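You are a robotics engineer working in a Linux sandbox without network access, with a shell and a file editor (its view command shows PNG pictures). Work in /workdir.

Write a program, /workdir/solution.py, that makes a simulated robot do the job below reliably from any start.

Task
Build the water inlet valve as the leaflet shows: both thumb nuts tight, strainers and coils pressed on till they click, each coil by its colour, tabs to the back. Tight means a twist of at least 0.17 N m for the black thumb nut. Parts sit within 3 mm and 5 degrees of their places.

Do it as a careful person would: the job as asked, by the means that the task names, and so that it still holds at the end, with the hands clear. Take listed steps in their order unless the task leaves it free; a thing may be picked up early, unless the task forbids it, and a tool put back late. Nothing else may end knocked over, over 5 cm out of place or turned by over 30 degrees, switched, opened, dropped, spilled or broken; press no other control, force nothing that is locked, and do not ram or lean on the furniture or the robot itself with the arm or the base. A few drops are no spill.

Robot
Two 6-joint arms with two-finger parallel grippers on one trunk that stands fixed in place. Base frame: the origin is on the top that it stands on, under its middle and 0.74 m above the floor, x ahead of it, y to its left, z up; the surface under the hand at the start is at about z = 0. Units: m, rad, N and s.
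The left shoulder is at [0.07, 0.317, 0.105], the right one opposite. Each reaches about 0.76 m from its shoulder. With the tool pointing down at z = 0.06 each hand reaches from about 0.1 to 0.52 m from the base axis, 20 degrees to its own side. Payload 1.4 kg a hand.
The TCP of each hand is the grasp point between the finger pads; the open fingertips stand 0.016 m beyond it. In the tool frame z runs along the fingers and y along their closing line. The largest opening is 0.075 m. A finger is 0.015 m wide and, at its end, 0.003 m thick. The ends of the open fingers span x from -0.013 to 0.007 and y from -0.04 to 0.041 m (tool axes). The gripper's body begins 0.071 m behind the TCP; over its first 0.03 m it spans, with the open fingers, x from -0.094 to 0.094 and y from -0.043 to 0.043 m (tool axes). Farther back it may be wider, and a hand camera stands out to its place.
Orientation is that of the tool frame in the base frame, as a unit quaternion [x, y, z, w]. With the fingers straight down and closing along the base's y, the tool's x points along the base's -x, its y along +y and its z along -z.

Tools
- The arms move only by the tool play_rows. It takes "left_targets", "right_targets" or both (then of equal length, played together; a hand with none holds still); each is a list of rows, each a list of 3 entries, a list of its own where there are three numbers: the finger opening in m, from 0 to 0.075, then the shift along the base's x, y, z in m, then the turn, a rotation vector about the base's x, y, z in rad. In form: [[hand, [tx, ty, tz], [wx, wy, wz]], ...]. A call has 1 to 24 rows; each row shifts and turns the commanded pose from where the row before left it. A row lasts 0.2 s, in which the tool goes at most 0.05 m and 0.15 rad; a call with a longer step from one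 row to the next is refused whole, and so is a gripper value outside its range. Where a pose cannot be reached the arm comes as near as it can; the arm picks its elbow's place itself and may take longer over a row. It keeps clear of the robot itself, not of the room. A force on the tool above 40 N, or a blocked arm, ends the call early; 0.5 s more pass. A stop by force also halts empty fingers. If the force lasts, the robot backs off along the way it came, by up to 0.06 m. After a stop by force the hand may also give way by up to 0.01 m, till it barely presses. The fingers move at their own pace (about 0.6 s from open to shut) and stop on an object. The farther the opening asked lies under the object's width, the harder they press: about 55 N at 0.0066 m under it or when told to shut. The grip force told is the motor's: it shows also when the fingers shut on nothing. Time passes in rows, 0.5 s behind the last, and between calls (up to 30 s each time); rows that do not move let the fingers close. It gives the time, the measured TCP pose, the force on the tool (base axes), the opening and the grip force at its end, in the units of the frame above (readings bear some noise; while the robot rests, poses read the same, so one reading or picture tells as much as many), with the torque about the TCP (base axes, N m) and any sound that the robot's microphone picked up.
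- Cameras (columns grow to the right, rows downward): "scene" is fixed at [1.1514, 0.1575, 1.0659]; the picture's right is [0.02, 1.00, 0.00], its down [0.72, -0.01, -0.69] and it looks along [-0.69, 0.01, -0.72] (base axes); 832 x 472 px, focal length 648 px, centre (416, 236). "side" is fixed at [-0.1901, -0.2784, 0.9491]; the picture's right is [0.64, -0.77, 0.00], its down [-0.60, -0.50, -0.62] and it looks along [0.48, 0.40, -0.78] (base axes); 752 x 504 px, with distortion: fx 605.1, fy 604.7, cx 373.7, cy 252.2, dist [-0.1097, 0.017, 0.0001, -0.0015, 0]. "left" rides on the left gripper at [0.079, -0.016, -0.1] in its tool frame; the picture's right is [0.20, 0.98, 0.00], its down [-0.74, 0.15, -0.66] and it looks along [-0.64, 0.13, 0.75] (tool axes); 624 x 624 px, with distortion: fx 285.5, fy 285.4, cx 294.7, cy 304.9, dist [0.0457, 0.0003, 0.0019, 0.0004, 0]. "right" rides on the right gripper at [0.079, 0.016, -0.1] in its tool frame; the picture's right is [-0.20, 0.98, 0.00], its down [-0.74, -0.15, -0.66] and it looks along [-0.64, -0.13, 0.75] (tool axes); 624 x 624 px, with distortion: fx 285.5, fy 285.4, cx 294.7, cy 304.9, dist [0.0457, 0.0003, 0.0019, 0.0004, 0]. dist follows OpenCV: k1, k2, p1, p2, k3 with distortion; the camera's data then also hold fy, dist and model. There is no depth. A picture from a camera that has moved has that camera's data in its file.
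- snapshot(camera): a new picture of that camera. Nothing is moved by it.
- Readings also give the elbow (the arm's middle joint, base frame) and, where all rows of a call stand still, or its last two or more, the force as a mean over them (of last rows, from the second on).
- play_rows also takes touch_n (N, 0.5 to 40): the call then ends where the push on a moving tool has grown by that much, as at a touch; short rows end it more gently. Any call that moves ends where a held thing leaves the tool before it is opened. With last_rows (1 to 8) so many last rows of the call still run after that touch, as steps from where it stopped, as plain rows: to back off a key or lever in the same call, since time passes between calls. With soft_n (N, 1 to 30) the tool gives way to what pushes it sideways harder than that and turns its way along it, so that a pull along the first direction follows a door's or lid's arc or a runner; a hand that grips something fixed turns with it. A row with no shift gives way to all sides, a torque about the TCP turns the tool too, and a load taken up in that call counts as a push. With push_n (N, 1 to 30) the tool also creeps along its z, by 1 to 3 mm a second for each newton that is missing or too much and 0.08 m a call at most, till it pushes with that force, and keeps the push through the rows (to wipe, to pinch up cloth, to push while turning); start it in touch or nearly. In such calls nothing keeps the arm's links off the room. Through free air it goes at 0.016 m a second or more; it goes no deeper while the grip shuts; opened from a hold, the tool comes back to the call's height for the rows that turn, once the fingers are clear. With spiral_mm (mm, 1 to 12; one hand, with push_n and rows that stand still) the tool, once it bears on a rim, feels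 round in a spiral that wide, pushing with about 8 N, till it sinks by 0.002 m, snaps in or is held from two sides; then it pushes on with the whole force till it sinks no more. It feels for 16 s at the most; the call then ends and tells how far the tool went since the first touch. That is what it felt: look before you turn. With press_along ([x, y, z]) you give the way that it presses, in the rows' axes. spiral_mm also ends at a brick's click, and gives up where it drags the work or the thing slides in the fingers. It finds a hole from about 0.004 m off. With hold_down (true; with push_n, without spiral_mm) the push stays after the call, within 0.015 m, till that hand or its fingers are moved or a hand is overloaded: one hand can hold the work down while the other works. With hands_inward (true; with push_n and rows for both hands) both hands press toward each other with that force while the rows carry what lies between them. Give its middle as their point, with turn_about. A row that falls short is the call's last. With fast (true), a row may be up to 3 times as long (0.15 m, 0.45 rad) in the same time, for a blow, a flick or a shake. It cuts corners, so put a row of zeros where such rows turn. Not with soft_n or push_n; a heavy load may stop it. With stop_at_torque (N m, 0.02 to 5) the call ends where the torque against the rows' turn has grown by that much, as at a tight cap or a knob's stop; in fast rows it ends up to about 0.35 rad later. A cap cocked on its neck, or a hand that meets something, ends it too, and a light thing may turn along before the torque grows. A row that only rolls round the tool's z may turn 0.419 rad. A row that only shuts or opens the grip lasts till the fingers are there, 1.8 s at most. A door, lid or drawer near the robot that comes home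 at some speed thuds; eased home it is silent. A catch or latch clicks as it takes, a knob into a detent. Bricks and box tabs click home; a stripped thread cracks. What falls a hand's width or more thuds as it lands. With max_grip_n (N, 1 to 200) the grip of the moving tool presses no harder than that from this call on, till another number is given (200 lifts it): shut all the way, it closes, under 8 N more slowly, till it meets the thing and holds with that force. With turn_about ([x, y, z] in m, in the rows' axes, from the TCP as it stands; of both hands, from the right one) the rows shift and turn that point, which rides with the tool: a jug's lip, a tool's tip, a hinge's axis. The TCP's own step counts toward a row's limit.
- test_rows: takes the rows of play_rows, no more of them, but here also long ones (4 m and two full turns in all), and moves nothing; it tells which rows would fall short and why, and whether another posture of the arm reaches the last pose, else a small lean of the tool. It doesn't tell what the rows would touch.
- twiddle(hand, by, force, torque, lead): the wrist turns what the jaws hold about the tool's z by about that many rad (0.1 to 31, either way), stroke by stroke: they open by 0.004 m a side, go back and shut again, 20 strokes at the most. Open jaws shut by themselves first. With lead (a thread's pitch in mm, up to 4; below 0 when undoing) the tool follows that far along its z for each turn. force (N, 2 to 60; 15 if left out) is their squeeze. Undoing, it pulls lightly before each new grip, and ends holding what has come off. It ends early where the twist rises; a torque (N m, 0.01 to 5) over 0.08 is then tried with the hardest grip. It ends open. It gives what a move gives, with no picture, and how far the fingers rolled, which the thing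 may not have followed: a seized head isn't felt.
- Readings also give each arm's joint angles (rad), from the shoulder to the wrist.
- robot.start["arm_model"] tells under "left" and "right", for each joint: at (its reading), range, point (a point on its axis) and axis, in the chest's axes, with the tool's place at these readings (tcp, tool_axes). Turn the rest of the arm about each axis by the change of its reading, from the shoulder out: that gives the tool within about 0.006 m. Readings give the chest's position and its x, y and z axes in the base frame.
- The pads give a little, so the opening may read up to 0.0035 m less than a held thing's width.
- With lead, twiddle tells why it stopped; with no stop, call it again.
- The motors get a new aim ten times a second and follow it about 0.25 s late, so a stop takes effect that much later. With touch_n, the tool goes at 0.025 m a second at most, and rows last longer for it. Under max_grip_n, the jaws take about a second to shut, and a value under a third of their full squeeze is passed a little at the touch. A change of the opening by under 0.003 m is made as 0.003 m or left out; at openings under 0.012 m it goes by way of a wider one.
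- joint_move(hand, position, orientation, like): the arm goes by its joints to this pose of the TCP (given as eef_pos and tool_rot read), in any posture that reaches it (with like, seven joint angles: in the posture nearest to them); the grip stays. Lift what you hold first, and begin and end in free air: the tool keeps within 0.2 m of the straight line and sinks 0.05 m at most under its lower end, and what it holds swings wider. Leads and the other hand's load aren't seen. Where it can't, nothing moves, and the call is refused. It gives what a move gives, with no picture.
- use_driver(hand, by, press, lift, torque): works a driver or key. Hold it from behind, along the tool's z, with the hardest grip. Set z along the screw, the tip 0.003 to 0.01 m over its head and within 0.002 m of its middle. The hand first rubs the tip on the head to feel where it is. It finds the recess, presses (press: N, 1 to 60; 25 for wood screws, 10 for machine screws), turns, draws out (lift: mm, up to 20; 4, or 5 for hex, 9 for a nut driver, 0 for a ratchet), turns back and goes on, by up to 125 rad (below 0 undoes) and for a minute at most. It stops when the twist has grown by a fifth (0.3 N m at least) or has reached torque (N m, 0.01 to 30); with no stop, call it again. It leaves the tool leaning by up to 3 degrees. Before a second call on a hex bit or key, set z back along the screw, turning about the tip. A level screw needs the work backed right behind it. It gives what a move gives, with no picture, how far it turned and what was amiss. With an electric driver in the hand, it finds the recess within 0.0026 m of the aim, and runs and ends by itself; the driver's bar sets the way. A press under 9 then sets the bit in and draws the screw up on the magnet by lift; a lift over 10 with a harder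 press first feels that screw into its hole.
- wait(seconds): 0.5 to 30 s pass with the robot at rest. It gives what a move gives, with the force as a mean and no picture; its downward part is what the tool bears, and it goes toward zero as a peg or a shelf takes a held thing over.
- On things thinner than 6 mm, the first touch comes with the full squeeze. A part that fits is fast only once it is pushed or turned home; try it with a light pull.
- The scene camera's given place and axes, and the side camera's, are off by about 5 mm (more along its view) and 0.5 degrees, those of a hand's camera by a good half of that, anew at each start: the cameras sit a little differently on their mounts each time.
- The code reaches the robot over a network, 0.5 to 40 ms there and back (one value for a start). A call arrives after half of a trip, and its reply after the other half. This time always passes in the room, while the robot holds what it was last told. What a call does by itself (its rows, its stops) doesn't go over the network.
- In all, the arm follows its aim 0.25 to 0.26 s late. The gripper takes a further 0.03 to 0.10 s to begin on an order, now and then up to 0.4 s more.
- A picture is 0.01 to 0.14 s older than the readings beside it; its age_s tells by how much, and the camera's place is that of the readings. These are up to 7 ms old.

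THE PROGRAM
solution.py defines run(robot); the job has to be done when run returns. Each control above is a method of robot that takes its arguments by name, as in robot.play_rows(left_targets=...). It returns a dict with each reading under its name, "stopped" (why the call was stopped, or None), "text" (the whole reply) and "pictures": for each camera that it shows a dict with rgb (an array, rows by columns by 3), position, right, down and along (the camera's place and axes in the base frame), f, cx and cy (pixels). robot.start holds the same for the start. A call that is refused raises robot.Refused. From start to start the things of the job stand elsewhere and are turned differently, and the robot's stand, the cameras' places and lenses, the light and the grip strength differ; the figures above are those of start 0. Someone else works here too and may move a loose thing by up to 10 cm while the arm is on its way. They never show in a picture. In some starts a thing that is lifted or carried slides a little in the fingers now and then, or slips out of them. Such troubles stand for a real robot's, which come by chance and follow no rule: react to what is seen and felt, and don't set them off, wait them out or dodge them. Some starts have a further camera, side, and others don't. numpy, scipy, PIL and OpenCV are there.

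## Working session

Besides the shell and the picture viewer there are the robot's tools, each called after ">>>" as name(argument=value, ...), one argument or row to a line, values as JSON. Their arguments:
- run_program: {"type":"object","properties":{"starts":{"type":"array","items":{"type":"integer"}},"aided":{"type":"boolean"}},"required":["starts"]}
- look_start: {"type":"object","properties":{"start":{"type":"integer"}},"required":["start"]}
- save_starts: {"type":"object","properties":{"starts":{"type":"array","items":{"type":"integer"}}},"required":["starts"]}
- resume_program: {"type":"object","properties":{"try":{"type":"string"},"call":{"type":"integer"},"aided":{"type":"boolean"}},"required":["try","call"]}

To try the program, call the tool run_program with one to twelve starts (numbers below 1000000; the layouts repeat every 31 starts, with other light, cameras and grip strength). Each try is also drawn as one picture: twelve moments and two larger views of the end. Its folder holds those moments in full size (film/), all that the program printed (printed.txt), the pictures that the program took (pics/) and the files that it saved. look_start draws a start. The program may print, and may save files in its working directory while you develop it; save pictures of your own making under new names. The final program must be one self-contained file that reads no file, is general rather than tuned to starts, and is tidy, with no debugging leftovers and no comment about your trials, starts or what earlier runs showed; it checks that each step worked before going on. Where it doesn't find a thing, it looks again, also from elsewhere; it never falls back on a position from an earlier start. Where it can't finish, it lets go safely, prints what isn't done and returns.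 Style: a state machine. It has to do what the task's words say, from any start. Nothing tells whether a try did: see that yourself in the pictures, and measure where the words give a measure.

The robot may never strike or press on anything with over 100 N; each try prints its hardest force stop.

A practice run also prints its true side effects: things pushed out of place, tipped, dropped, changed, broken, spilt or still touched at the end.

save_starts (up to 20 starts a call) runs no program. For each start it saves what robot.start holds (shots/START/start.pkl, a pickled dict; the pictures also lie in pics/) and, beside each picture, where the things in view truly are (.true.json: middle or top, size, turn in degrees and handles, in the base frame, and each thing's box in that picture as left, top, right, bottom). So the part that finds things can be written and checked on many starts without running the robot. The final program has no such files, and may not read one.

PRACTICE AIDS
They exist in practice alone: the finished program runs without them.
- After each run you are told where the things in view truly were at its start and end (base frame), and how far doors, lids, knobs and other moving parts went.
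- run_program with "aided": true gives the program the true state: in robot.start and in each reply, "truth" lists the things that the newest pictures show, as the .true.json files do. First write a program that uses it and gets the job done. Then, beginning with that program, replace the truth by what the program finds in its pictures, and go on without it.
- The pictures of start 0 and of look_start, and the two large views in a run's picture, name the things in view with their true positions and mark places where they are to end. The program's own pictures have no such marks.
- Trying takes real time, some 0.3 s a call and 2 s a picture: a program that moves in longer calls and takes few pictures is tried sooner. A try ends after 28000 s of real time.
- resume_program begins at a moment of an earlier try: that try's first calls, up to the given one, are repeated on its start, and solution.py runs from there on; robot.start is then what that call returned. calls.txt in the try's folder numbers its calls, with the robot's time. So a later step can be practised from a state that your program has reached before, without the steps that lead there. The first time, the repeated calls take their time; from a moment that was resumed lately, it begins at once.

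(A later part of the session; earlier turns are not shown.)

```bash
cd /workdir; cat src/c_vision.py src/d_models.py
```

```text
# ------------------------------------------------------------------------ pictures and outlines

class View:
    """A picture, its lens, where the camera stood and which pixels the gripper hides."""

    def __init__(self, picture):
        self.rgb = np.asarray(picture["rgb"])
        self.focal = np.array([picture["f"], picture.get("fy", picture["f"])])
        self.centre = np.array([picture["cx"], picture["cy"]]) - 0.5
        self.dist = np.array(picture.get("dist", np.zeros(5)), float)
        axes = np.transpose([picture["right"], picture["down"], picture["along"]])
        self.camera = pose(Rotation.from_matrix(axes).as_matrix(), picture["position"])
        self.hidden = np.zeros(self.rgb.shape[:2], np.uint8)

    def project(self, points):
        p = apply(inv(self.camera), points)
        x, y = (np.clip(p[..., k] / np.maximum(p[..., 2], 1e-3), -1.8, 1.8) for k in (0, 1))
        k1, k2, p1, p2, k3 = self.dist
        r = x * x + y * y
        gain = 1 + r * (k1 + r * (k2 + r * k3))
        return np.stack([x * gain + 2 * p1 * x * y + p2 * (r + 2 * x * x),
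                         y * gain + p1 * (r + 2 * y * y) + 2 * p2 * x * y], -1) * self.focal + self.centre

    def ray(self, pixel):
        """The direction in which a pixel looks."""
        lens = np.array([[self.focal[0], 0, self.centre[0]], [0, self.focal[1], self.centre[1]], [0, 0, 1]])
        flat = np.r_[cv2.undistortPoints(np.array(pixel, float).reshape(1, 1, 2), lens, self.dist).ravel(), 1]
        return self.camera[:3, :3] @ flat / np.linalg.norm(flat)

    def at_height(self, pixel, height):
        """The point at that height which a pixel shows."""
        ray = self.ray(pixel)
        return self.camera[:3, 3] + ray * (height - self.camera[2, 3]) / min(ray[2], -1e-3)

    def sees(self, pixels):
        rows, columns = self.hidden.shape
        x, y = np.rint(pixels[..., 0]).astype(int), np.rint(pixels[..., 1]).astype(int)
        inside = (x >= 3) & (x < columns - 3) & (y >= 3) & (y < rows - 3)
        return inside & (self.hidden[np.clip(y, 0, rows - 1), np.clip(x, 0, columns - 1)] == 0)

    def sample(self, pixels):
        pixels = pixels.astype(np.float32)
        return cv2.remap(smoothed(self), pixels[..., 0], pixels[..., 1], cv2.INTER_CUBIC,
                         borderMode=cv2.BORDER_REPLICATE)

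    def hide(self, hulls, T):
        """Marks the pixels behind convex bodies, given by their corners in the frame T."""
        for corners in hulls:
            outline = cv2.convexHull(np.rint(self.project(apply(T, corners))).astype(np.int32))
            cv2.fillConvexPoly(self.hidden, outline, 1)
            cv2.polylines(self.hidden, [outline], True, 1, 5)


@lru_cache(maxsize=2)
def smoothed(view):
    return cv2.GaussianBlur(view.rgb.astype(np.float32), (0, 0), 0.7)


class Shape:
    """A thing's sharp edges, and the upright cylinders and boxes that it consists of."""

    def __init__(self):
        self.points, self.tangents = np.zeros((0, 3)), np.zeros((0, 3))
        self.cylinders, self.boxes, self.walls = [], [], []

    def edge(self, points, tangents):
        self.points = np.vstack([self.points, points * MM])
        self.tangents = np.vstack([self.tangents, tangents])

    def circle(self, x, y, z, radius):
        count = int(10 + 1.8 * radius)
        angle = (np.arange(count) + 0.5) * 2 * np.pi / count
        cos, sin = np.cos(angle), np.sin(angle)
        self.edge(np.c_[x + radius * cos, y + radius * sin, z + 0 * cos], np.c_[-sin, cos, 0 * cos])

    def line(self, a, b, count):
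        step = np.subtract(b, a).astype(float)
        self.edge(a + np.outer(np.arange(1, count + 1) / (count + 1), step),
                  np.tile(step / np.linalg.norm(step), (count, 1)))

    def rectangle(self, x0, x1, y0, y1, z, spacing=7):
        corners = [(x0, y0, z), (x1, y0, z), (x1, y1, z), (x0, y1, z), (x0, y0, z)]
        for a, b in zip(corners, corners[1:]):
            self.line(a, b, int(apart(a, b) / spacing) + 1)

    def cylinder(self, x, y, z0, z1, radius, bore=0.0, wall=0):
        """A solid; wall is the number of points on each of its two upright outlines."""
        self.cylinders.append(np.array([x, y, z0, z1, radius, bore]) * MM)
        if wall:
            self.walls.append((self.cylinders[-1], wall))

    def box(self, x0, x1, y0, y1, z0, z1):
        self.boxes.append(np.array([[x0, y0, z0], [x1, y1, z1]]) * MM)

    def absorb(self, other, position):
        """Adds the solids of another shape that stands, unturned, at position."""
        x, y, z = position
        self.cylinders += [cylinder + [x, y, z, z, 0, 0] for cylinder in other.cylinders]
        self.boxes += [box + position for box in other.boxes]

    def amid(self, other, position):
        """The same edges, but hidden also by the solids of another shape that stands at position."""
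        shape = Shape()
        shape.points, shape.tangents, shape.walls = self.points, self.tangents, self.walls
        shape.absorb(self, np.zeros(3))
        shape.absorb(other, position)
        return shape

    def squashed(self, direction, share):
        """The same shape with its edges drawn in along a direction."""
        shape = copy(self)
        shape.points = self.points - share * np.outer(self.points @ direction, direction)
        return shape

    def hulls(self):
        """The corners of each solid."""
        angle = np.arange(16) * np.pi / 8
        hulls = [np.vstack([np.c_[x + r * np.cos(angle), y + r * np.sin(angle), z + 0 * angle] for z in (z0, z1)])
                 for x, y, z0, z1, r, _ in self.cylinders]
        return hulls + [np.array(np.meshgrid(*box.T)).reshape(3, -1).T for box in self.boxes]

    def distance(self, points):
        """From each point to the nearest solid; negative inside."""
        excesses = [np.maximum(low - points, points - high) for low, high in self.boxes]
        for x, y, z0, z1, radius, bore in self.cylinders:
            r = np.hypot(points[:, 0] - x, points[:, 1] - y)
            excesses.append(np.c_[np.maximum(r - radius, bore - r if bore else -1),
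                                  np.maximum(z0 - points[:, 2], points[:, 2] - z1)])
        return np.min([np.linalg.norm(np.maximum(e, 0), axis=1) + np.minimum(e.max(1), 0) for e in excesses], 0)

    def hides(self, points, eye, skin=0.2 * MM):
        """Which points a solid hides from the eye."""
        way = eye - points
        way[np.abs(way) < 1e-9] = 1e-9
        level = (way[:, :2] ** 2).sum(1)
        hidden = np.zeros(len(points), bool)
        for x, y, z0, z1, radius, bore in self.cylinders:
            ends = (np.array([[z0 + skin], [z1 - skin]]) - points[:, 2]) / way[:, 2]
            enter, leave = np.maximum(ends.min(0), 0), np.minimum(ends.max(0), 1)
            off = points[:, :2] - [x, y]
            nearest = np.clip(-(off * way[:, :2]).sum(1) / level, enter, leave)
            r = np.linalg.norm(off + np.array([nearest, enter, leave])[..., None] * way[:, :2], axis=2)
            hidden |= (leave > enter) & (r[0] < radius - skin) & (r[1:].max(0) > bore + skin)
        for low, high in self.boxes:
            ends = np.array([low + skin - points, high - skin - points]) / way
            hidden |= np.maximum(ends.min(0).max(1), 0) < np.minimum(ends.max(0).min(1), 1)
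        return hidden

    def outline(self, view, T):
        """The edge points that the view shows: in the shape's frame, as pixels, and their normals."""
        eye = apply(inv(T), view.camera[:3, 3])
        points, tangents = [self.points], [self.tangents]
        for (x, y, z0, z1, radius, _), count in self.walls:
            toward = np.arctan2(eye[1] - y, eye[0] - x)
            spread = np.arccos(min(1.0, radius / apart(eye, (x, y))))
            z = np.linspace(z0, z1, count + 2)[1:-1]
            for angle in (toward - spread, toward + spread):
                points.append(np.c_[x + radius * np.cos(angle) + 0 * z, y + radius * np.sin(angle) + 0 * z, z])
                tangents.append(np.tile(UP, (count, 1)))
        points, tangents = np.vstack(points), np.vstack(tangents)
        pixels = view.project(apply(T, points))
        along = view.project(apply(T, points + 1e-4 * tangents)) - pixels
        along /= np.linalg.norm(along, axis=1)[:, None] + 1e-12
        shown = view.sees(pixels) & ~self.hides(points, eye)
        return points[shown], pixels[shown], np.c_[-along[:, 1], along[:, 0]][shown]


def edge_profiles(view, pixels, normals, reach):
    """Offsets along the normals, in half pixels, with the step of colour at each of them."""
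    offsets = np.arange(-reach - 1, reach + 1.01, 0.5)
    grid = pixels[:, None] + offsets[:, None] * normals[:, None]
    along = np.c_[normals[:, 1], -normals[:, 0]][:, None]
    colours = (view.sample(grid) + view.sample(grid + along) + view.sample(grid - along)) / 3
    return offsets[1:-1], colours[:, 2:] - colours[:, :-2]


def nearest_edges(view, pixels, normals, width):
    """How far along its normal each pixel's edge lies, and how distinct that edge is (0 to 1)."""
    offsets, steps = edge_profiles(view, pixels, normals, int(2.5 * width + 1))
    slope = np.linalg.norm(steps, axis=2) / np.sqrt(3)
    inner = slope[:, 1:-1]
    peaks = (inner >= slope[:, :-2]) & (inner > slope[:, 2:])
    merit = np.where(peaks, inner / (inner + 6) * np.exp(-0.5 * (offsets[1:-1] / width) ** 2), 0)
    index, best = np.arange(len(slope)), merit.argmax(1)
    a, b, c = (slope[index, best + k] for k in range(3))
    offset = offsets[best + 1] + 0.5 * np.clip(0.5 * (a - c) / np.minimum(a - 2 * b + c, -1e-6), -0.5, 0.5)
    return offset, np.where(merit[index, best] > 0, b * b / (b * b + 25), 0)


@dataclass
class Fit:
    pose: np.ndarray
    quality: float  # the share of the outline that lies on edges
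    count: int      # outline points in view


def best_of(fits):
    return max(fits, key=lambda found: found.quality)


def fit(view, shape, guess, spread, pivot=(0, 0, 0), widths=(3, 2, 1.5, 1, 1), start=None):
    """Moves a shape onto the picture's edges.

    spread holds the doubts about guess: three turns about pivot and three shifts, in its own axes.
    """
    place = lambda x: stepped(guess @ pose(None, pivot), x) @ pose(None, np.negative(pivot))
    x = np.zeros(6) if start is None else start
    prior = np.asarray(spread, float) ** -2
    for width in widths:
        points, pixels, normals = shape.outline(view, place(x))
        if len(points) < 12:
            return Fit(guess, 0.0, len(points))
        offset, weight = nearest_edges(view, pixels, normals, width)
        J = np.stack([((view.project(apply(place(x + 1e-5 * e), points)) - pixels) * normals).sum(1) / 1e-5
                      for e in np.eye(6)], 1)
        change = np.zeros(6)
        for _ in range(4):
            w = 3 * weight / (1 + ((offset - J @ change) / (0.4 * width)) ** 2)
            change = np.linalg.solve(J.T @ (J * w[:, None]) + np.diag(prior), J.T @ (w * offset) - prior * x)
        x = x + change
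    return Fit(place(x), float((weight * (np.abs(offset - J @ change) < 0.8)).mean()), len(points))


def edge_maps(image, blur):
    """Eight pictures that tell how clear an edge across each of eight directions is."""
    gx, gy = cv2.Sobel(image, -1, 1, 0) / 8, cv2.Sobel(image, -1, 0, 1) / 8
    mean = np.full((1, 3), 1 / 3, np.float32)
    xx, xy, yy = (cv2.transform(product, mean) for product in (gx * gx, gx * gy, gy * gy))
    scale = (np.sqrt(xx + yy) + 4) ** 2
    maps = []
    for angle in np.arange(8, dtype=np.float32) * np.float32(np.pi / 8):
        cos, sin = np.cos(angle), np.sin(angle)
        share = np.maximum(cos * cos * xx + 2 * cos * sin * xy + sin * sin * yy, 0) / scale
        maps.append(cv2.GaussianBlur(share * np.sqrt(share), (0, 0), blur))
    return maps


def direction_bins(normals):
    return np.rint(np.arctan2(normals[:, 1], normals[:, 0]) * 8 / np.pi).astype(int) % 8


@lru_cache(maxsize=1)
def padded_edge_maps(view):
    return [np.pad(edges * (view.hidden == 0), 80) for edges in edge_maps(smoothed(view), 1.5)]


def best_shift(view, pixels, normals, reach):
    """The shift of an outline, up to reach pixels, that lays it best on edges, and its score."""
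    maps, total = padded_edge_maps(view), np.zeros((2 * reach + 1, 2 * reach + 1), np.float32)
    for (x, y), k in zip(np.rint(pixels).astype(int) + 80 - reach, direction_bins(normals)):
        total += maps[k][y:y + 2 * reach + 1, x:x + 2 * reach + 1]
    y, x = np.unravel_index(total.argmax(), total.shape)
    return np.array([x, y]) - reach, total.max() / (len(pixels) + 10)


def snap(view, shape, guesses, reach):
    """The guess, shifted level, whose outline lies best on edges."""
    best, best_score = guesses[0], 0.0
    for guess in guesses:
        points, pixels, normals = shape.outline(view, guess)
        if len(points) < 12:
            continue
        shift, score = best_shift(view, pixels, normals, reach)
        if score > best_score:
            middle = apply(guess, points.mean(0))
            moved = view.at_height(view.project(middle) + shift, middle[2]) - middle
            best, best_score = shifted(guess, moved), score
    return best


# ------------------------------------------------------------------------------------- shapes
# The valve's frame: x along the row of bowls from HOT to COLD, y toward the back, z up from the top.

BOWLS, POSTS, PORTS = (-46, 0, 46), (-88, 88), (-23, 23)
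ROW, PORT_ROW = 15, -28.2


def valve_shape():
    shape = Shape()
    shape.box(-110, 110, -54, 54, 0, 10.8)
    shape.rectangle(-109.3, 109.3, -53.7, 53.7, 10.8)
    shape.rectangle(-66.2, 66.2, -53, -42.9, 11.1)
    shape.box(-71.8, 71.8, -8, 37.8, 10.8, 32)
    shape.rectangle(-71.8, 71.8, -8, 37.8, 32)
    for x in BOWLS:
        shape.cylinder(x, ROW, 32, 43, 21.6, 14.84)
        for z, radius in ((43, 21.6), (43, 14.84), (33, 3.7)):
            shape.circle(x, ROW, z, radius)
        shape.box(x - 6, x + 6, 37, 55, 17, 29)
    for x in PORTS:
        shape.cylinder(x, PORT_ROW, 10.8, 35.2, 13.27, 8.94)
        shape.circle(x, PORT_ROW, 35.2, 13.27)
        shape.circle(x, PORT_ROW, 35.2, 8.94)
    for x in POSTS:
        shape.cylinder(x, ROW, 10.8, 51, 6)
        shape.cylinder(x, ROW, 51, 65, 2.3)
        for y in (-42, 42):
            shape.circle(np.sign(x) * 97.8, y, 11.5, 2.7)
    return shape


def tray_shape():
    """Its floor is left out of the solids, since things stand on it."""
    shape = Shape()
    shape.rectangle(-130, 130, -135, 135, 15, spacing=12)
    for side in (-1, 1):
        shape.box(126 * side - 6, 126 * side + 6, -137, 137, 0, 15)
        shape.box(-132, 132, 131 * side - 6, 131 * side + 6, 0, 15)
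    return shape


def drum(shape, z0, z1, radius, bore=0.0, wall=3):
    """Adds a cylinder on the axis with all its outlines."""
    shape.cylinder(0, 0, z0, z1, radius, bore, wall)
    shape.circle(0, 0, z0, radius)
    shape.circle(0, 0, z1, radius)


def diaphragm_shape():
    shape = Shape()
    drum(shape, 0, 3.1, 14.5, wall=0)
    shape.cylinder(0, 0, 3.1, 11.5, 6.1, wall=3)
    shape.circle(0, 0, 3.1, 6.1)
    shape.cylinder(0, 0, 11.5, 13.5, 5.5)
    shape.circle(0, 0, 13.5, 5.5)
    return shape


def tube_shape():
    shape = Shape()
    drum(shape, 0, 13.9, 14.5)
    drum(shape, 13.9, 44.4, 5.95, wall=8)
    shape.cylinder(0, 0, 44.4, 46.1, 4.5)
    shape.circle(0, 0, 46.1, 4.5)
    return shape


def plate_shape():
    shape = Shape()
    shape.box(-102, 102, -19, 19, 0, 4)
    shape.rectangle(-102, 102, -19, 19, 4)
    shape.rectangle(-102, 102, -19, 19, 0)
    for x in BOWLS + POSTS:
        shape.circle(x, 0, 4, 6.75 if x in BOWLS else 3.2)
    return shape


def nut_shape():
    shape = Shape()
    shape.cylinder(0, 0, 0, 4, 7)
    drum(shape, 4.1, 13, 12.1)
    shape.circle(0, 0, 13, 2.55)
    return shape


def strainer_shape():
    shape = Shape()
    shape.cylinder(0, 0, 0, 9.4, 8)
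    drum(shape, 9.4, 17.5, 12.35)
    shape.circle(0, 0, 17.9, 9.07)
    return shape


def coil_shape():
    """The tabs point along y."""
    shape = Shape()
    drum(shape, 0, 28.7, 15.9, wall=6)
    shape.circle(0, 0, 29, 12)
    shape.circle(0, 0, 29, 6.25)
    shape.box(-8.5, 8.5, 12, 22.5, 8.3, 25.6)
    for z in (8.3, 25.6):
        shape.line((-8.5, 22.5, z), (8.5, 22.5, z), 6)
    for side in (-1, 1):
        shape.line((8.5 * side, 22.5, 8.3), (8.5 * side, 22.5, 25.6), 4)
        for z in (8.3, 25.6):
            shape.line((8.5 * side, 14, z), (8.5 * side, 22.5, z), 3)
        shape.box(4.5 * side - 3.1, 4.5 * side + 3.1, 22.5, 31, 16.6, 17.1)
        shape.line((1.4 * side, 31, 17.1), (7.6 * side, 31, 17.1), 3)
        for x in (1.4, 7.6):
            shape.line((x * side, 22.5, 17.1), (x * side, 31, 17.1), 3)
    return shape


# The gripper, in the tool's frame.  Each cut across a finger: z, back x, front x, thickness.
FINGER_CUTS = np.array([(15.6, -4.8, 6.4, 2.5), (2.4, -16.5, 6.8, 4.5), (-12.8, -27.5, 7.2, 6.9),
                        (-27.4, -37.3, 7.5, 12.7), (-53.6, -55.0, 8.2, 23.0)])
TIP, OPEN = 15.6 * MM, 75 * MM


def finger_cut(cut, gap, side):
    z, back, front, thickness = cut
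    return np.array([(x, side * (gap / MM / 2 + t), z) for x in (back, front) for t in (0, thickness)]) * MM


def gripper_hulls(gap):
    """Convex bodies that cover what a hand camera shows of its own gripper."""
    hulls = [np.vstack([finger_cut(a, gap, side), finger_cut(b, gap, side)])
             for side in (-1, 1) for a, b in zip(FINGER_CUTS, FINGER_CUTS[1:])]
    return hulls + [np.array(np.meshgrid((-90, 8), (-75, 75), (-110, -59))).reshape(3, -1).T * MM]


def finger_points(gap):
    """Points on the fingers' skin, for keeping them clear of things."""
    points = []
    for z in np.r_[np.arange(15.6, -30, -4), -38, -46, -53.6]:
        back, front, thickness = (np.interp(-z, -FINGER_CUTS[:, 0], FINGER_CUTS[:, k]) for k in (1, 2, 3))
        points += [(x, side * (gap / MM / 2 + t), z) for side in (-1, 1) for t in (0, thickness)
                   for x in np.linspace(back, front, int((front - back) / 6) + 2)]
    return np.array(points) * MM


def finger_shape(gap):
    """The fingers' edges that the hand camera shows clearly."""
    shape = Shape()
    inner = [(5.37, 0, 15.63), (-4.82, 0, 15.58), (-16.55, 0, 2.43), (-37.31, 0, -27.4)]
    outer = [(5.37, 0, 15.63), (6.41, 2.42, 15.55), (7.21, 6.86, -12.76), (8.17, 22.96, -53.57)]
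    for side in (-1, 1):
        for corners, counts in ((inner, (6, 12, 12)), (outer, (2, 14, 16))):
            corners = [(x, side * (gap / MM / 2 + t), z) for x, t, z in corners]
            for a, b, count in zip(corners, corners[1:], counts):
                shape.line(a, b, count)
    return shape


@dataclass(eq=False)
class Kind:
    """What there is to know about handling one kind of part."""
    name: str
    shape: Shape
    width: float         # between the fingers
    tips: float          # height of the fingertips over the part's foot while it is held
    top: float           # the part's height
    mouths: tuple        # heights of its foot over the table where it has to be in line to go on
    seated: float        # and where it is home
    grips: tuple = None  # headings of the tool against the part; any, if it is round
    turns: tuple = None  # turns of the part against the valve that are right; any, if it is round
    fasten: str = "lay"  # "lay", "press" or "screw"
    slide: float = 0.0   # the last bit of the way, which it slides by itself or is screwed
    span: float = 0.0    # from its middle to its farthest hole

    def __post_init__(self):
        for length in ("width", "tips", "top", "mouths", "seated", "slide", "span"):
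            setattr(self, length, np.multiply(getattr(self, length), MM))


ALL_ROUND = np.arange(24) * 15 * DEG
COIL_GRIPS = tuple((middle + aside) * DEG for middle in (-90, 90) for aside in (0, -15, 15, -28, 28))

DIAPHRAGM = Kind("diaphragm", diaphragm_shape(), 12.5, 6.0, 13.5, (43,), 33, slide=4.0)
TUBE = Kind("guide tube", tube_shape(), 12, 24, 46, (43,), 37)
PLATE = Kind("clamp plate", plate_shape(), 38, 0.5, 4, (83, 65), 51, (0, np.pi), (0, np.pi), span=88)
NUT = Kind("thumb nut", nut_shape(), 24.5, 4.5, 13, (65,), 55, fasten="screw", slide=4.0)
STRAINER = Kind("strainer", strainer_shape(), 24.5, 12.3, 18, (35.2,), 25.8, fasten="press")
RED, WHITE, BLUE = COILS = [Kind(colour + " coil", coil_shape(), 32, 14.5, 29, (83,), 55, COIL_GRIPS, (0,), "press")
                            for colour in ("red", "white", "blue")]
KINDS = [DIAPHRAGM, TUBE, PLATE, NUT, STRAINER] + COILS
VALVE, TRAY = valve_shape(), tray_shape()
TRAY_FLOOR = 4 * MM

# The leaflet's steps in their order: which part goes where.
LEAFLET = ([(DIAPHRAGM, x, ROW) for x in BOWLS] + [(TUBE, x, ROW) for x in BOWLS] + [(PLATE, 0, ROW)]
           + [(NUT, x, ROW) for x in POSTS] + [(STRAINER, x, PORT_ROW) for x in PORTS]
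           + [(coil, x, ROW) for coil, x in zip(COILS, BOWLS)])
```

```bash
cd /workdir; cat src/e_search.py
```

```text
# ------------------------------------------------------------------------------ finding things

TABLE = np.array([[-0.02, -0.76], [0.465, 0.76]])  # where things may stand; the leaflet is beyond it


class Overhead:
    """A view's edges, redrawn as from straight above with a pixel to the millimetre."""

    LEVEL, HALF = 15 * MM, 300

    def __init__(self, view):
        self.view, self.eye = view, view.camera[:3, 3]
        grid = np.mgrid[-self.HALF:self.HALF, -self.HALF:self.HALF, 0:1][..., 0].transpose(1, 2, 0) * MM
        points = grid + [*self.eye[:2], self.LEVEL]
        pixels = view.project(points)
        seen = view.sees(pixels) & ((points - self.eye) @ view.camera[:3, 2] > 0.05)
        seen = cv2.erode(seen.astype(np.float32), np.ones((3, 3)))
        maps = [edges * seen for edges in edge_maps(view.sample(pixels), 0.9)] + [seen]
        self.maps = [np.rint(255 * image).astype(np.uint8) for image in maps]

    def layer(self, height, corner, size, cell):
        """The edge maps, and last what is seen at all, on a level grid at that height."""
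        gain = (self.eye[2] - self.LEVEL) / (self.eye[2] - height) / MM
        row, column = (corner - self.eye[:2]) * gain + self.HALF
        warp = np.array([[cell * gain, 0, column], [0, cell * gain, row]])
        spread = np.ones((2 * int(cell / MM / 1.5) + 1,) * 2)
        return np.array([cv2.warpAffine(cv2.dilate(image, spread), warp, (int(size[1]), int(size[0])),
                                        flags=cv2.INTER_LINEAR | cv2.WARP_INVERSE_MAP)
                         for image in self.maps], np.float32) / 255


def seek(overheads, shape, yaws, cell, floor=0.0, least=0.0, count=12):
    """Where the edges that a shape shows from above lie best on those seen: (score, pose), the best first."""
    shown = ~shape.hides(shape.points, UP)
    points, tangents = shape.points[shown], shape.tangents[shown]
    eyes = np.array([overhead.eye[:2] for overhead in overheads])
    corner = np.maximum(eyes.min(0) - 0.27, TABLE[0])
    rows, columns = size = ((np.minimum(eyes.max(0) + 0.27, TABLE[1]) - corner) / cell).astype(int)
    pad = int(np.linalg.norm(points[:, :2], axis=1).max() / cell) + 2
    heights = np.round(points[:, 2] / cell) * cell
    layers = {}
    for height in set(heights):
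        total = sum(overhead.layer(height + floor, corner - pad * cell, size + 2 * pad, cell) for overhead in overheads)
        layers[height] = total[:8] / np.maximum(total[8], 1)
    best, best_yaw = np.zeros((2, rows, columns), np.float32)
    for yaw in yaws:
        vote, turn = np.zeros_like(best), rot(UP * yaw).T
        steps = np.rint((points @ turn)[:, :2] / cell).astype(int) + pad
        for (i, j), k, height in zip(steps, direction_bins((tangents @ turn)[:, :2] * [1, -1]), heights):
            vote += layers[height][k, i:i + rows, j:j + columns]
        best_yaw[vote > best] = yaw
        best = np.maximum(best, vote)
    best, found = best / len(points), []
    while len(found) < count and best.max() > least:
        i, j = np.unravel_index(best.argmax(), best.shape)
        found.append((best[i, j], standing([*(corner + cell * np.array([i, j])), floor], float(best_yaw[i, j]))))
        cv2.circle(best, (int(j), int(i)), max(pad, int(0.02 / cell)), 0, -1)
    return found


def overheads(views):
    return [Overhead(view) for view in views]


def find_valve(views, bench):
    """Where the valve stands, as far as a camera that may point a little aside can tell."""
    candidates = [(score, guess, overhead.view) for overhead in overheads(views)
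                  for score, guess in seek([overhead], bench.assembly(), np.arange(72) * 5 * DEG, 4 * MM, count=1)]
    for _, guess, view in sorted(candidates, key=lambda candidate: -candidate[0])[:3]:
        if bench.lock_valve(view, guess) is not None:
            return guess
    raise Setback("the valve is not to be seen")


def find_trays(views, bench):
    rim = np.array([(x, y, 0) for x in np.arange(-0.12, 0.121, 0.02) for y in np.arange(-0.12, 0.121, 0.02)])
    found = seek(overheads(views), TRAY, np.arange(90) * 2 * DEG, 2.5 * MM, least=0.15, count=6)
    return [T for _, T in found if not any(bench.over_valve(point) for point in apply(T, rim))][:2]


def ring_colour(view, shape, T, height, radius):
    """The colour of a level circle, given in millimetres, on a shape."""
    points = np.c_[radius * np.cos(ALL_ROUND), radius * np.sin(ALL_ROUND), height + 0 * ALL_ROUND] * MM
    pixels = view.project(apply(T, points))
    shown = view.sees(pixels) & ~shape.hides(points, apply(inv(T), view.camera[:3, 3]))
    return np.median(view.sample(pixels[None])[0][shown], 0) + 1 if shown.any() else np.full(3, np.nan)


def recognise(view, kind, T):
    """Which kind of part the colours tell of, where the outline of that kind was found; or None."""
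    colour = lambda height, radius: ring_colour(view, kind.shape, T, height, radius)
    grey = lambda rgb: np.ptp(rgb) < 0.25 * rgb.max()
    if kind is DIAPHRAGM:
        right = colour(13.5, 2.5).min() > 1.9 * colour(3.1, 11).max()
    elif kind is TUBE:
        collar = colour(13.9, 11)
        right = grey(collar) and collar.mean() > 0.7 * colour(0, 23).mean()
    elif kind is NUT:
        head = colour(13, 7.5)
        right = grey(head) and head.mean() < 0.8 * colour(0, 23).mean()
    elif kind is STRAINER:
        red, green, blue = colour(17.5, 10.8)
        right = green > red + 25 and green > blue + 12
    elif kind in COILS:
        red, green, blue = band = colour(28.7, 14)
        if not colour(29, 2.5).mean() < 0.65 * colour(29, 9).mean():
            return None
        return RED if red > blue + 35 else BLUE if blue > red + 45 else WHITE if band.mean() > colour(0, 26).mean() else None
    else:
        holes = [[ring_colour(view, kind.shape, stepped(T, [0, 0, 0, x * MM, 0, 0]), 4, radius).mean()
                  for radius in (2, 11)] for x in BOWLS]
        right = sum(hole < 0.85 * face for hole, face in holes) >= 2
    return kind if right else None


def identify(view, kind, guess):
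    """A part of that shape near the guess: (how well it is seen, its kind, its pose), or None."""
    turns = ALL_ROUND if kind in COILS else (0,)
    guess = snap(view, kind.shape, [stepped(guess, [0, 0, turn, 0, 0, 0]) for turn in turns], 8 if kind is PLATE else 3)
    doubt = [0.7 * DEG, 0.7 * DEG, 1e-4 if kind.grips is None else 10 * DEG, 3 * MM, 3 * MM, 2 * MM]
    found = fit(view, kind.shape, guess, doubt, widths=(3, 2, 1.5, 1, 1) if kind is PLATE else (2, 1.5, 1, 1))
    kind = recognise(view, kind, found.pose) if found.quality > 0.55 else None
    if kind is None:
        return None
    corners = apply(found.pose, np.vstack(kind.shape.hulls()))
    around = np.vstack([corners, 2 * found.pose[:3, 3] * [1, 1, 0] + corners * [-1, -1, 1]])
    slant = apart(view.camera[:3, 3], found.pose[:3, 3]) / view.camera[2, 3]
    return found.quality + 0.8 * (view.sees(view.project(around)).mean() - 1) - 0.1 * slant, kind, found.pose


def find_parts(views, bench):
    """The upright loose parts that the views show."""
    tops = overheads(views)
    plates = [(PLATE, guess) for floor in (2 * MM, 16 * MM)
              for _, guess in seek(tops, PLATE.shape, np.arange(90) * 2 * DEG, 2 * MM, floor, 0.22, 3)]
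    sightings = []
    for top in tops:
        guesses = [(kind, guess) for kind in (DIAPHRAGM, TUBE, NUT, STRAINER, RED)
                   for _, guess in seek([top], kind.shape, [0], MM, 3 * MM, 0.16)]
        sightings += [identify(top.view, kind, guess) for kind, guess in guesses + plates
                      if not bench.over_valve(guess[:3, 3], 5 * MM)]
    parts = []
    for merit, kind, T in sorted(filter(None, sightings), key=lambda sighting: -sighting[0]):
        if (merit > 0.45 and bench.lacks(kind, parts)
                and all(part.kind.shape.distance(apply(inv(part.pose), [T[:3, 3]]))[0] > 10 * MM for part in parts)):
            parts.append(Part(kind, T))
    return parts
```

```bash
cd /workdir; cat src/f_bench.py
```

```text
# ------------------------------------------------------------------ what is known about the bench

@dataclass(eq=False)
class Part:
    """A loose part where it was last seen."""
    kind: Kind
    pose: np.ndarray
    spurned: list = field(default_factory=list)  # grasps that did not work on it
    doubted: bool = False                        # it may be gone from there

    @property
    def position(self):
        return self.pose[:3, 3]

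    @property
    def upright(self):
        """The pose that it would have if it were righted about where it is gripped."""
        grip = UP * (self.kind.tips + 4 * MM)
        return standing(apply(self.pose, grip) - grip, yaw_of(self.pose))


@dataclass(eq=False)
class Seat:
    """A place on the valve for one part."""
    kind: Kind
    position: np.ndarray
    done: bool = False

    def pose(self, turn=0.0, height=None):
        """The part's pose in the valve's frame: home, or with its foot at that height."""
        return standing([*self.position[:2], self.position[2] if height is None else height], turn)

    def holds(self, T):
        """Whether a part with that pose in the valve's frame is home."""
        error = difference(self.pose(), T)
        return np.linalg.norm(error[:3]) < 2.6 * MM and np.linalg.norm(error[3:]) < 4.5 * DEG

    def __str__(self):
        return f"{self.kind.name} at {self.position[0] / MM:+.0f} mm"


class Bench:
    """The arms, the valve and the loose parts, and the looking that keeps them up to date."""

    TRAVEL = 0.135  # height of the TCP at which an empty hand clears everything

    def __init__(self, robot):
        self.robot = robot
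        self.arms = [Arm(robot, side) for side in ("left", "right")]
        self.builder = self.helper = self.active = None
        self.chance = np.random.default_rng(0)
        self.valve = None
        self.parts, self.trays, self.blocked = [], [], []
        self.seats = [Seat(kind, np.array([x * MM, y * MM, kind.seated])) for kind, x, y in LEAFLET]

    def assembly(self, also=None):
        """The valve's shape with all that has been put on it, and also with that seat's part."""
        shape = VALVE
        for seat in self.seats:
            if seat.done or seat is also:
                shape = shape.amid(seat.kind.shape, seat.position)
        return shape

    def clearance(self, points, but=None):
        """The least distance from the points to the valve, the trays' rims and the loose parts."""
        middle = points.mean(0)
        reach = np.linalg.norm(points - middle, axis=1).max() + 0.05
        things = [(self.assembly(), self.valve, 0.13)] + [(TRAY, T, 0.19) for T in self.trays]
        things += [(p.kind.shape, p.pose, p.kind.span + 0.03) for p in self.parts if p is not but]
        return min([shape.distance(apply(inv(T), points)).min() for shape, T, size in things
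                    if apart(T[:3, 3], middle) < reach + size], default=1.0)

    def on_tray(self, point, margin=0.0):
        return any(np.abs(apply(inv(T), point)[:2]).max() < 0.135 + margin for T in self.trays)

    def over_valve(self, point, margin=0.0):
        return bool((np.abs(apply(inv(self.valve), point)[:2]) < np.array([0.11, 0.054]) + margin).all())

    def in_context(self, shape, T):
        """A part's shape at the pose T; on the valve, that is in the way of the view."""
        return shape.amid(self.assembly(), apply(inv(T), self.valve[:3, 3])) if self.over_valve(T[:3, 3]) else shape

    def lacks(self, kind, parts):
        """Whether more parts of that kind are needed than are among these."""
        return sum(part.kind is kind for part in parts) < sum(s.kind is kind and not s.done for s in self.seats)

    def note(self, found, older):
        """Lists the parts just found, and then older ones as long as any are lacking."""
        self.parts = list(found)
        for old in older:
            twins = [part for part in found if apart(part.position, old.position) < 0.02]
            if twins:
                twins[0].spurned = old.spurned
            elif not old.doubted and self.lacks(old.kind, self.parts):
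                self.parts.append(old)

    # Moving about.

    def park(self, arm):
        azimuth = np.sign(arm.base[1]) * 0.6
        position = arm.base + 0.27 * np.array([np.cos(azimuth), np.sin(azimuth), 0]) + UP * 0.15
        arm.anchor()
        arm.follow(arm.route(arm.q, arm.reaching(pose(pointing_down(azimuth, 0.1), position)), self.TRAVEL))
        self.active = None

    def make_room(self, arm):
        """Only one arm at a time is away from its parking place."""
        if self.active not in (None, arm):
            self.park(self.active)

    def travel(self, arm, goal, height=TRAVEL):
        """Goes up, across and down, and comes to rest for a picture."""
        self.make_room(arm)
        self.active = arm
        arm.anchor()
        if not arm.follow(arm.route(arm.q, goal, height), still=3):
            raise Setback(f"the {arm.side} arm was stopped on its way")

    # Pictures.

    def picture(self, arm):
        view = View(self.robot.snapshot(camera=arm.side)["pictures"][arm.side])
        view.arm, view.joints, view.tool = arm, arm.link, arm.pose()
        view.camera = view.tool @ arm.mount
        view.hide(gripper_hulls(arm.gap), view.tool)
        return view

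    def viewpoints(self, arm, spots):
        """A few arm postures, others each time, from which the camera shows all the spots."""
        probe = View(self.robot.start["pictures"][arm.side])
        probe.camera = arm.mount
        probe.hide(gripper_hulls(OPEN), np.eye(4))
        around = spots + 0.022 * np.array([[1, 0, 0], [-1, 0, 0], [0, 1, 0], [0, -1, 0]])[:, None]
        options = []
        for azimuth in np.arange(-1.6, 1.6, 0.16) + self.chance.uniform(0, 0.16):
            for radius, height, lean in ((0.19, 0.15, -0.1), (0.25, 0.18, 0.02), (0.33, 0.18, 0.2)):
                for turn in (-1.3, -0.65, 0, 0.65, 1.3):
                    position = arm.base + [radius * np.cos(azimuth), radius * np.sin(azimuth), height]
                    tool = pose(pointing_down(azimuth + turn, lean), position)
                    q = arm.joints_for(tool) if apart(position, (0, 0)) > 0.19 else None
                    if q is not None and arm.chain.margin(q) > 0.05:
                        probe.camera = tool @ arm.mount
                        rays = spots - probe.camera[:3, 3]
                        steep = np.hypot(rays[:, 0], rays[:, 1]) < -1.15 * rays[:, 2]
                        options.append((azimuth, q, steep & probe.sees(probe.project(around)).all(0)))
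        chosen, unseen = [], np.ones(len(spots), bool)
        while options:
            azimuth, q, shown = options.pop(np.argmax([(shown & unseen).sum() for _, _, shown in options]))
            if (shown & unseen).sum() <= len(spots) / 500:
                break
            if arm.allows(arm.route(arm.q, q, self.TRAVEL), OPEN):
                chosen.append((azimuth, q))
                unseen &= ~shown
        return [q for _, q in sorted(chosen, key=lambda entry: entry[0] * -np.sign(arm.base[1]))]

    def survey(self, around=None, radius=0.14):
        """Pictures of all that the arms can reach, or of the ground near one point."""
        spots = np.mgrid[0:0.461:0.02, -0.75:0.751:0.02, 0.015:1].reshape(3, -1).T
        if around is not None:
            spots = spots[np.linalg.norm(spots[:, :2] - around[:2], axis=1) < radius]
        distances = np.array([np.linalg.norm(spots - arm.base, axis=1) for arm in self.arms])
        views = []
        for arm, distance in zip(self.arms, distances):
            own = spots[(distance == distances.min(0)) & (distance > 0.075) & (distance < 0.47)]
            if len(own):
                self.make_room(arm)
                arm.opening = OPEN
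                for q in self.viewpoints(arm, own):
                    self.travel(arm, q)
                    views.append(self.picture(arm))
        return views

    def calibrate_mount(self, arm, picture):
        """Finds from the fingers' outline how the camera truly sits on the gripper."""
        view, shape = View(picture), finger_shape(arm.gap)
        tool = arm.read_pose
        _, pixels, normals = shape.outline(view, tool)
        shift = best_shift(view, pixels, normals, 14)[0] / view.focal * 0.13
        mount = inv(tool) @ view.camera
        found = fit(view, shape, tool, [0.004] * 3 + [2 * MM] * 3, mount[:3, 3], (5, 4, 3, 2, 2, 1.5, 1, 1),
                    np.r_[0, 0, 0, mount[:3, :2] @ shift])
        arm.mount = arm.fingers_mount = inv(found.pose) @ view.camera if found.quality > 0.5 else mount
        return found.quality > 0.5

    def lock_valve(self, view, guess, also=None):
        """The valve's pose as this view shows it, or None.  If it isn't near the guess, the camera
        may point some degrees aside, so the outline is sought all round."""
        shape, eye = self.assembly(also), view.camera[:3, 3]
        doubt = np.array([1 * DEG] * 3 + [4 * MM] * 3)
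        found = fit(view, shape, guess, doubt, widths=(4, 3, 2, 1.5, 1, 1))
        if found.quality > 0.7 and found.count > 60:
            return found.pose
        options = []
        for turn in (-8, -4, 0, 4, 8):
            for farther in (-0.06, 0, 0.06):
                start = shifted(stepped(guess, [0, 0, turn * DEG, 0, 0, 0]), (guess[:3, 3] - eye) * farther)
                points, pixels, normals = shape.outline(view, start)
                if len(points) > 60:
                    shift, score = best_shift(view, pixels, normals, 60)
                    swing = rot(np.cross(view.ray(pixels.mean(0)), view.ray(pixels.mean(0) + shift)))
                    options.append((score, pose(swing, eye - swing @ eye) @ start))
        for _, start in sorted(options, key=lambda option: -option[0])[:5]:
            other = fit(view, shape, start, 4 * doubt, widths=(5, 4, 4, 3, 3, 2, 2, 1.5, 1, 1))
            if other.quality > found.quality and other.count > 60:
                found = other
            if found.quality > 0.75:
                break
        expected = np.linalg.norm(difference(found.pose, guess) * np.repeat([1, 0.15], 3)) < 8 * MM
        return found.pose if found.quality > (0.47 if expected else 0.58) and found.count > 60 else None

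    def follow_valve(self, view, also=None):
        """The valve's pose as this view shows it; it is also noted as where the valve now stands."""
        valve = self.lock_valve(view, self.valve, also)
        if valve is None:
            raise Setback("the valve is not where it was")
        self.valve = standing([*valve[:2, 3], 0], yaw_of(valve))
        return valve

    def in_seat(self, seat, view):
        """The pose, in the valve's frame, of the part that this view shows in or on the seat; or None."""
        kind, valve, fits = seat.kind, self.follow_valve(view, seat), []
        tilts = [np.zeros(2)] + [lean * DEG * np.array([np.cos(way), np.sin(way)])
                                 for lean in {PLATE: (), DIAPHRAGM: (10, 22)}.get(kind, (8,)) for way in ALL_ROUND[::4]]
        for height, tilt in product(np.arange(kind.seated, kind.mouths[0] + 3 * MM, 3 * MM), tilts):
            place = seat.pose(0, height)
            shape = kind.shape.amid(self.assembly(), -place[:3, 3])
            guess = valve @ stepped(place, [*tilt, 0, 0, 0, 0])
            doubt = [1.5 * DEG + np.hypot(*tilt) / 4] * 2 + [1e-4 if kind.grips is None else 5 * DEG, MM, MM, 2 * MM]
            fits.append(fit(view, shape, guess, doubt, widths=(3, 2, 2, 1.5, 1, 1)))
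        home, best = fits[0], best_of(fits)
        if home.quality > max(0.45, best.quality - 0.12) and seat.holds(inv(valve) @ home.pose):
            return inv(valve) @ home.pose
        T = inv(valve) @ best.pose
        likely = best.quality > 0.5 and T[2, 3] > kind.seated - 2 * MM and recognise(view, kind, best.pose) is kind
        return T if likely else None

    def valve_viewpoints(self, arm, target):
        """Arm postures, well apart from each other, from which the camera shows the target."""
        toward = arm.azimuth(target)
        probe = View(self.robot.start["pictures"][arm.side])
        found = []
        for radius in (0.21, 0.27, 0.33, 0.39):
            for aside in (-0.7, -0.35, 0, 0.35, 0.7):
                for turn in (-1.4, -0.9, -0.45, 0, 0.45, 0.9, 1.4):
                    for height, lean in ((0.125, 0.0), (0.17, 0.2), (0.15, 0.4), (0.2, 0.55)):
                        azimuth = toward + aside
                        position = arm.base + [radius * np.cos(azimuth), radius * np.sin(azimuth), height]
                        tool = pose(pointing_down(azimuth + turn, lean), position)
                        probe.camera = tool @ arm.mount
                        column, row = probe.project(target)
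                        if 0.17 < position[0] < 0.37 and 140 < column < 460 and 100 < row < 270:
                            q = arm.joints_for(tool)
                            if q is not None and arm.chain.margin(q) > 0.05:
                                found.append((apart(probe.camera[:3, 3], target) + 0.1 * lean, q))
        chosen = [q for _, q in sorted(found, key=lambda entry: entry[0])[:1]]
        while found and len(chosen) < 8:
            novelty = lambda entry: min(np.linalg.norm((entry[1] - q) * [2, 2, 1, 1, 1, 0.7]) for q in chosen) - entry[0]
            chosen.append(max(found, key=novelty)[1])
        return chosen

    def calibrate_joints(self, arm, guess):
        """Finds the joints' offsets from views of the valve, which lies flat and still; gives its pose."""
        sightings = []
        for count, q in enumerate(self.valve_viewpoints(arm, guess[:3, 3] + UP * 0.03)):
            self.travel(arm, q)
            view = self.picture(arm)
            seen = self.lock_valve(view, guess)
            if seen is None:
                if count > 1 and not sightings:
                    break
                continue
            sightings.append((arm.link + arm.FLEX * arm.chain.gravity(arm.link), inv(view.camera) @ seen))
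            guess, misfit = self.solve_offsets(arm, sightings, seen)
            if misfit > 5:
                sightings = sightings[-1:]
                guess, _ = self.solve_offsets(arm, sightings, seen)
            if len(sightings) == 5:
                break
        if len(sightings) < 2:
            raise Setback(f"the {arm.side} camera does not find the valve")
        if self.valve is not None:
            arm.stand = self.valve @ inv(guess) @ arm.stand
        return guess

    @staticmethod
    def solve_offsets(arm, sightings, guess):
        """Sets the arm's offsets and the camera's turn about the fingers; gives the valve's pose
        and the worst misfit in pixels."""
        marks = np.array([(x, y, z) for x in (-90, 90) for y, z in ((-50, 10), (15, 45), (50, 10))]) * MM

        def pixels(valve):
            p = apply(valve, marks)
            return 285 * p[:, :2] / p[:, 2:]

        def mount(x):
            return pose(rot(x[10:]), -UP * 10 * MM) @ shifted(arm.fingers_mount, UP * 10 * MM)

        def misfits(x):
            valve = standing(x[6:9], x[9])
            return np.array([pixels(inv(arm.chain.pose(q + x[:6]) @ mount(x)) @ valve) - pixels(seen)
                             for q, seen in sightings])

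        prior = np.r_[1e3, [25] * 5, 0, 0, 700, 0, [170] * 3]
        x = least_squares(lambda x: np.r_[0.6 * misfits(x).ravel(), prior * x],
                          np.r_[arm.offset, guess[:2, 3], 0, yaw_of(guess), 0, 0, 0], max_nfev=10).x
        arm.offset, arm.stand, arm.mount = x[:6], pose(None, -UP * x[8]), mount(x)
        return standing([x[6], x[7], 0], x[9]), np.abs(misfits(x)).max()
```

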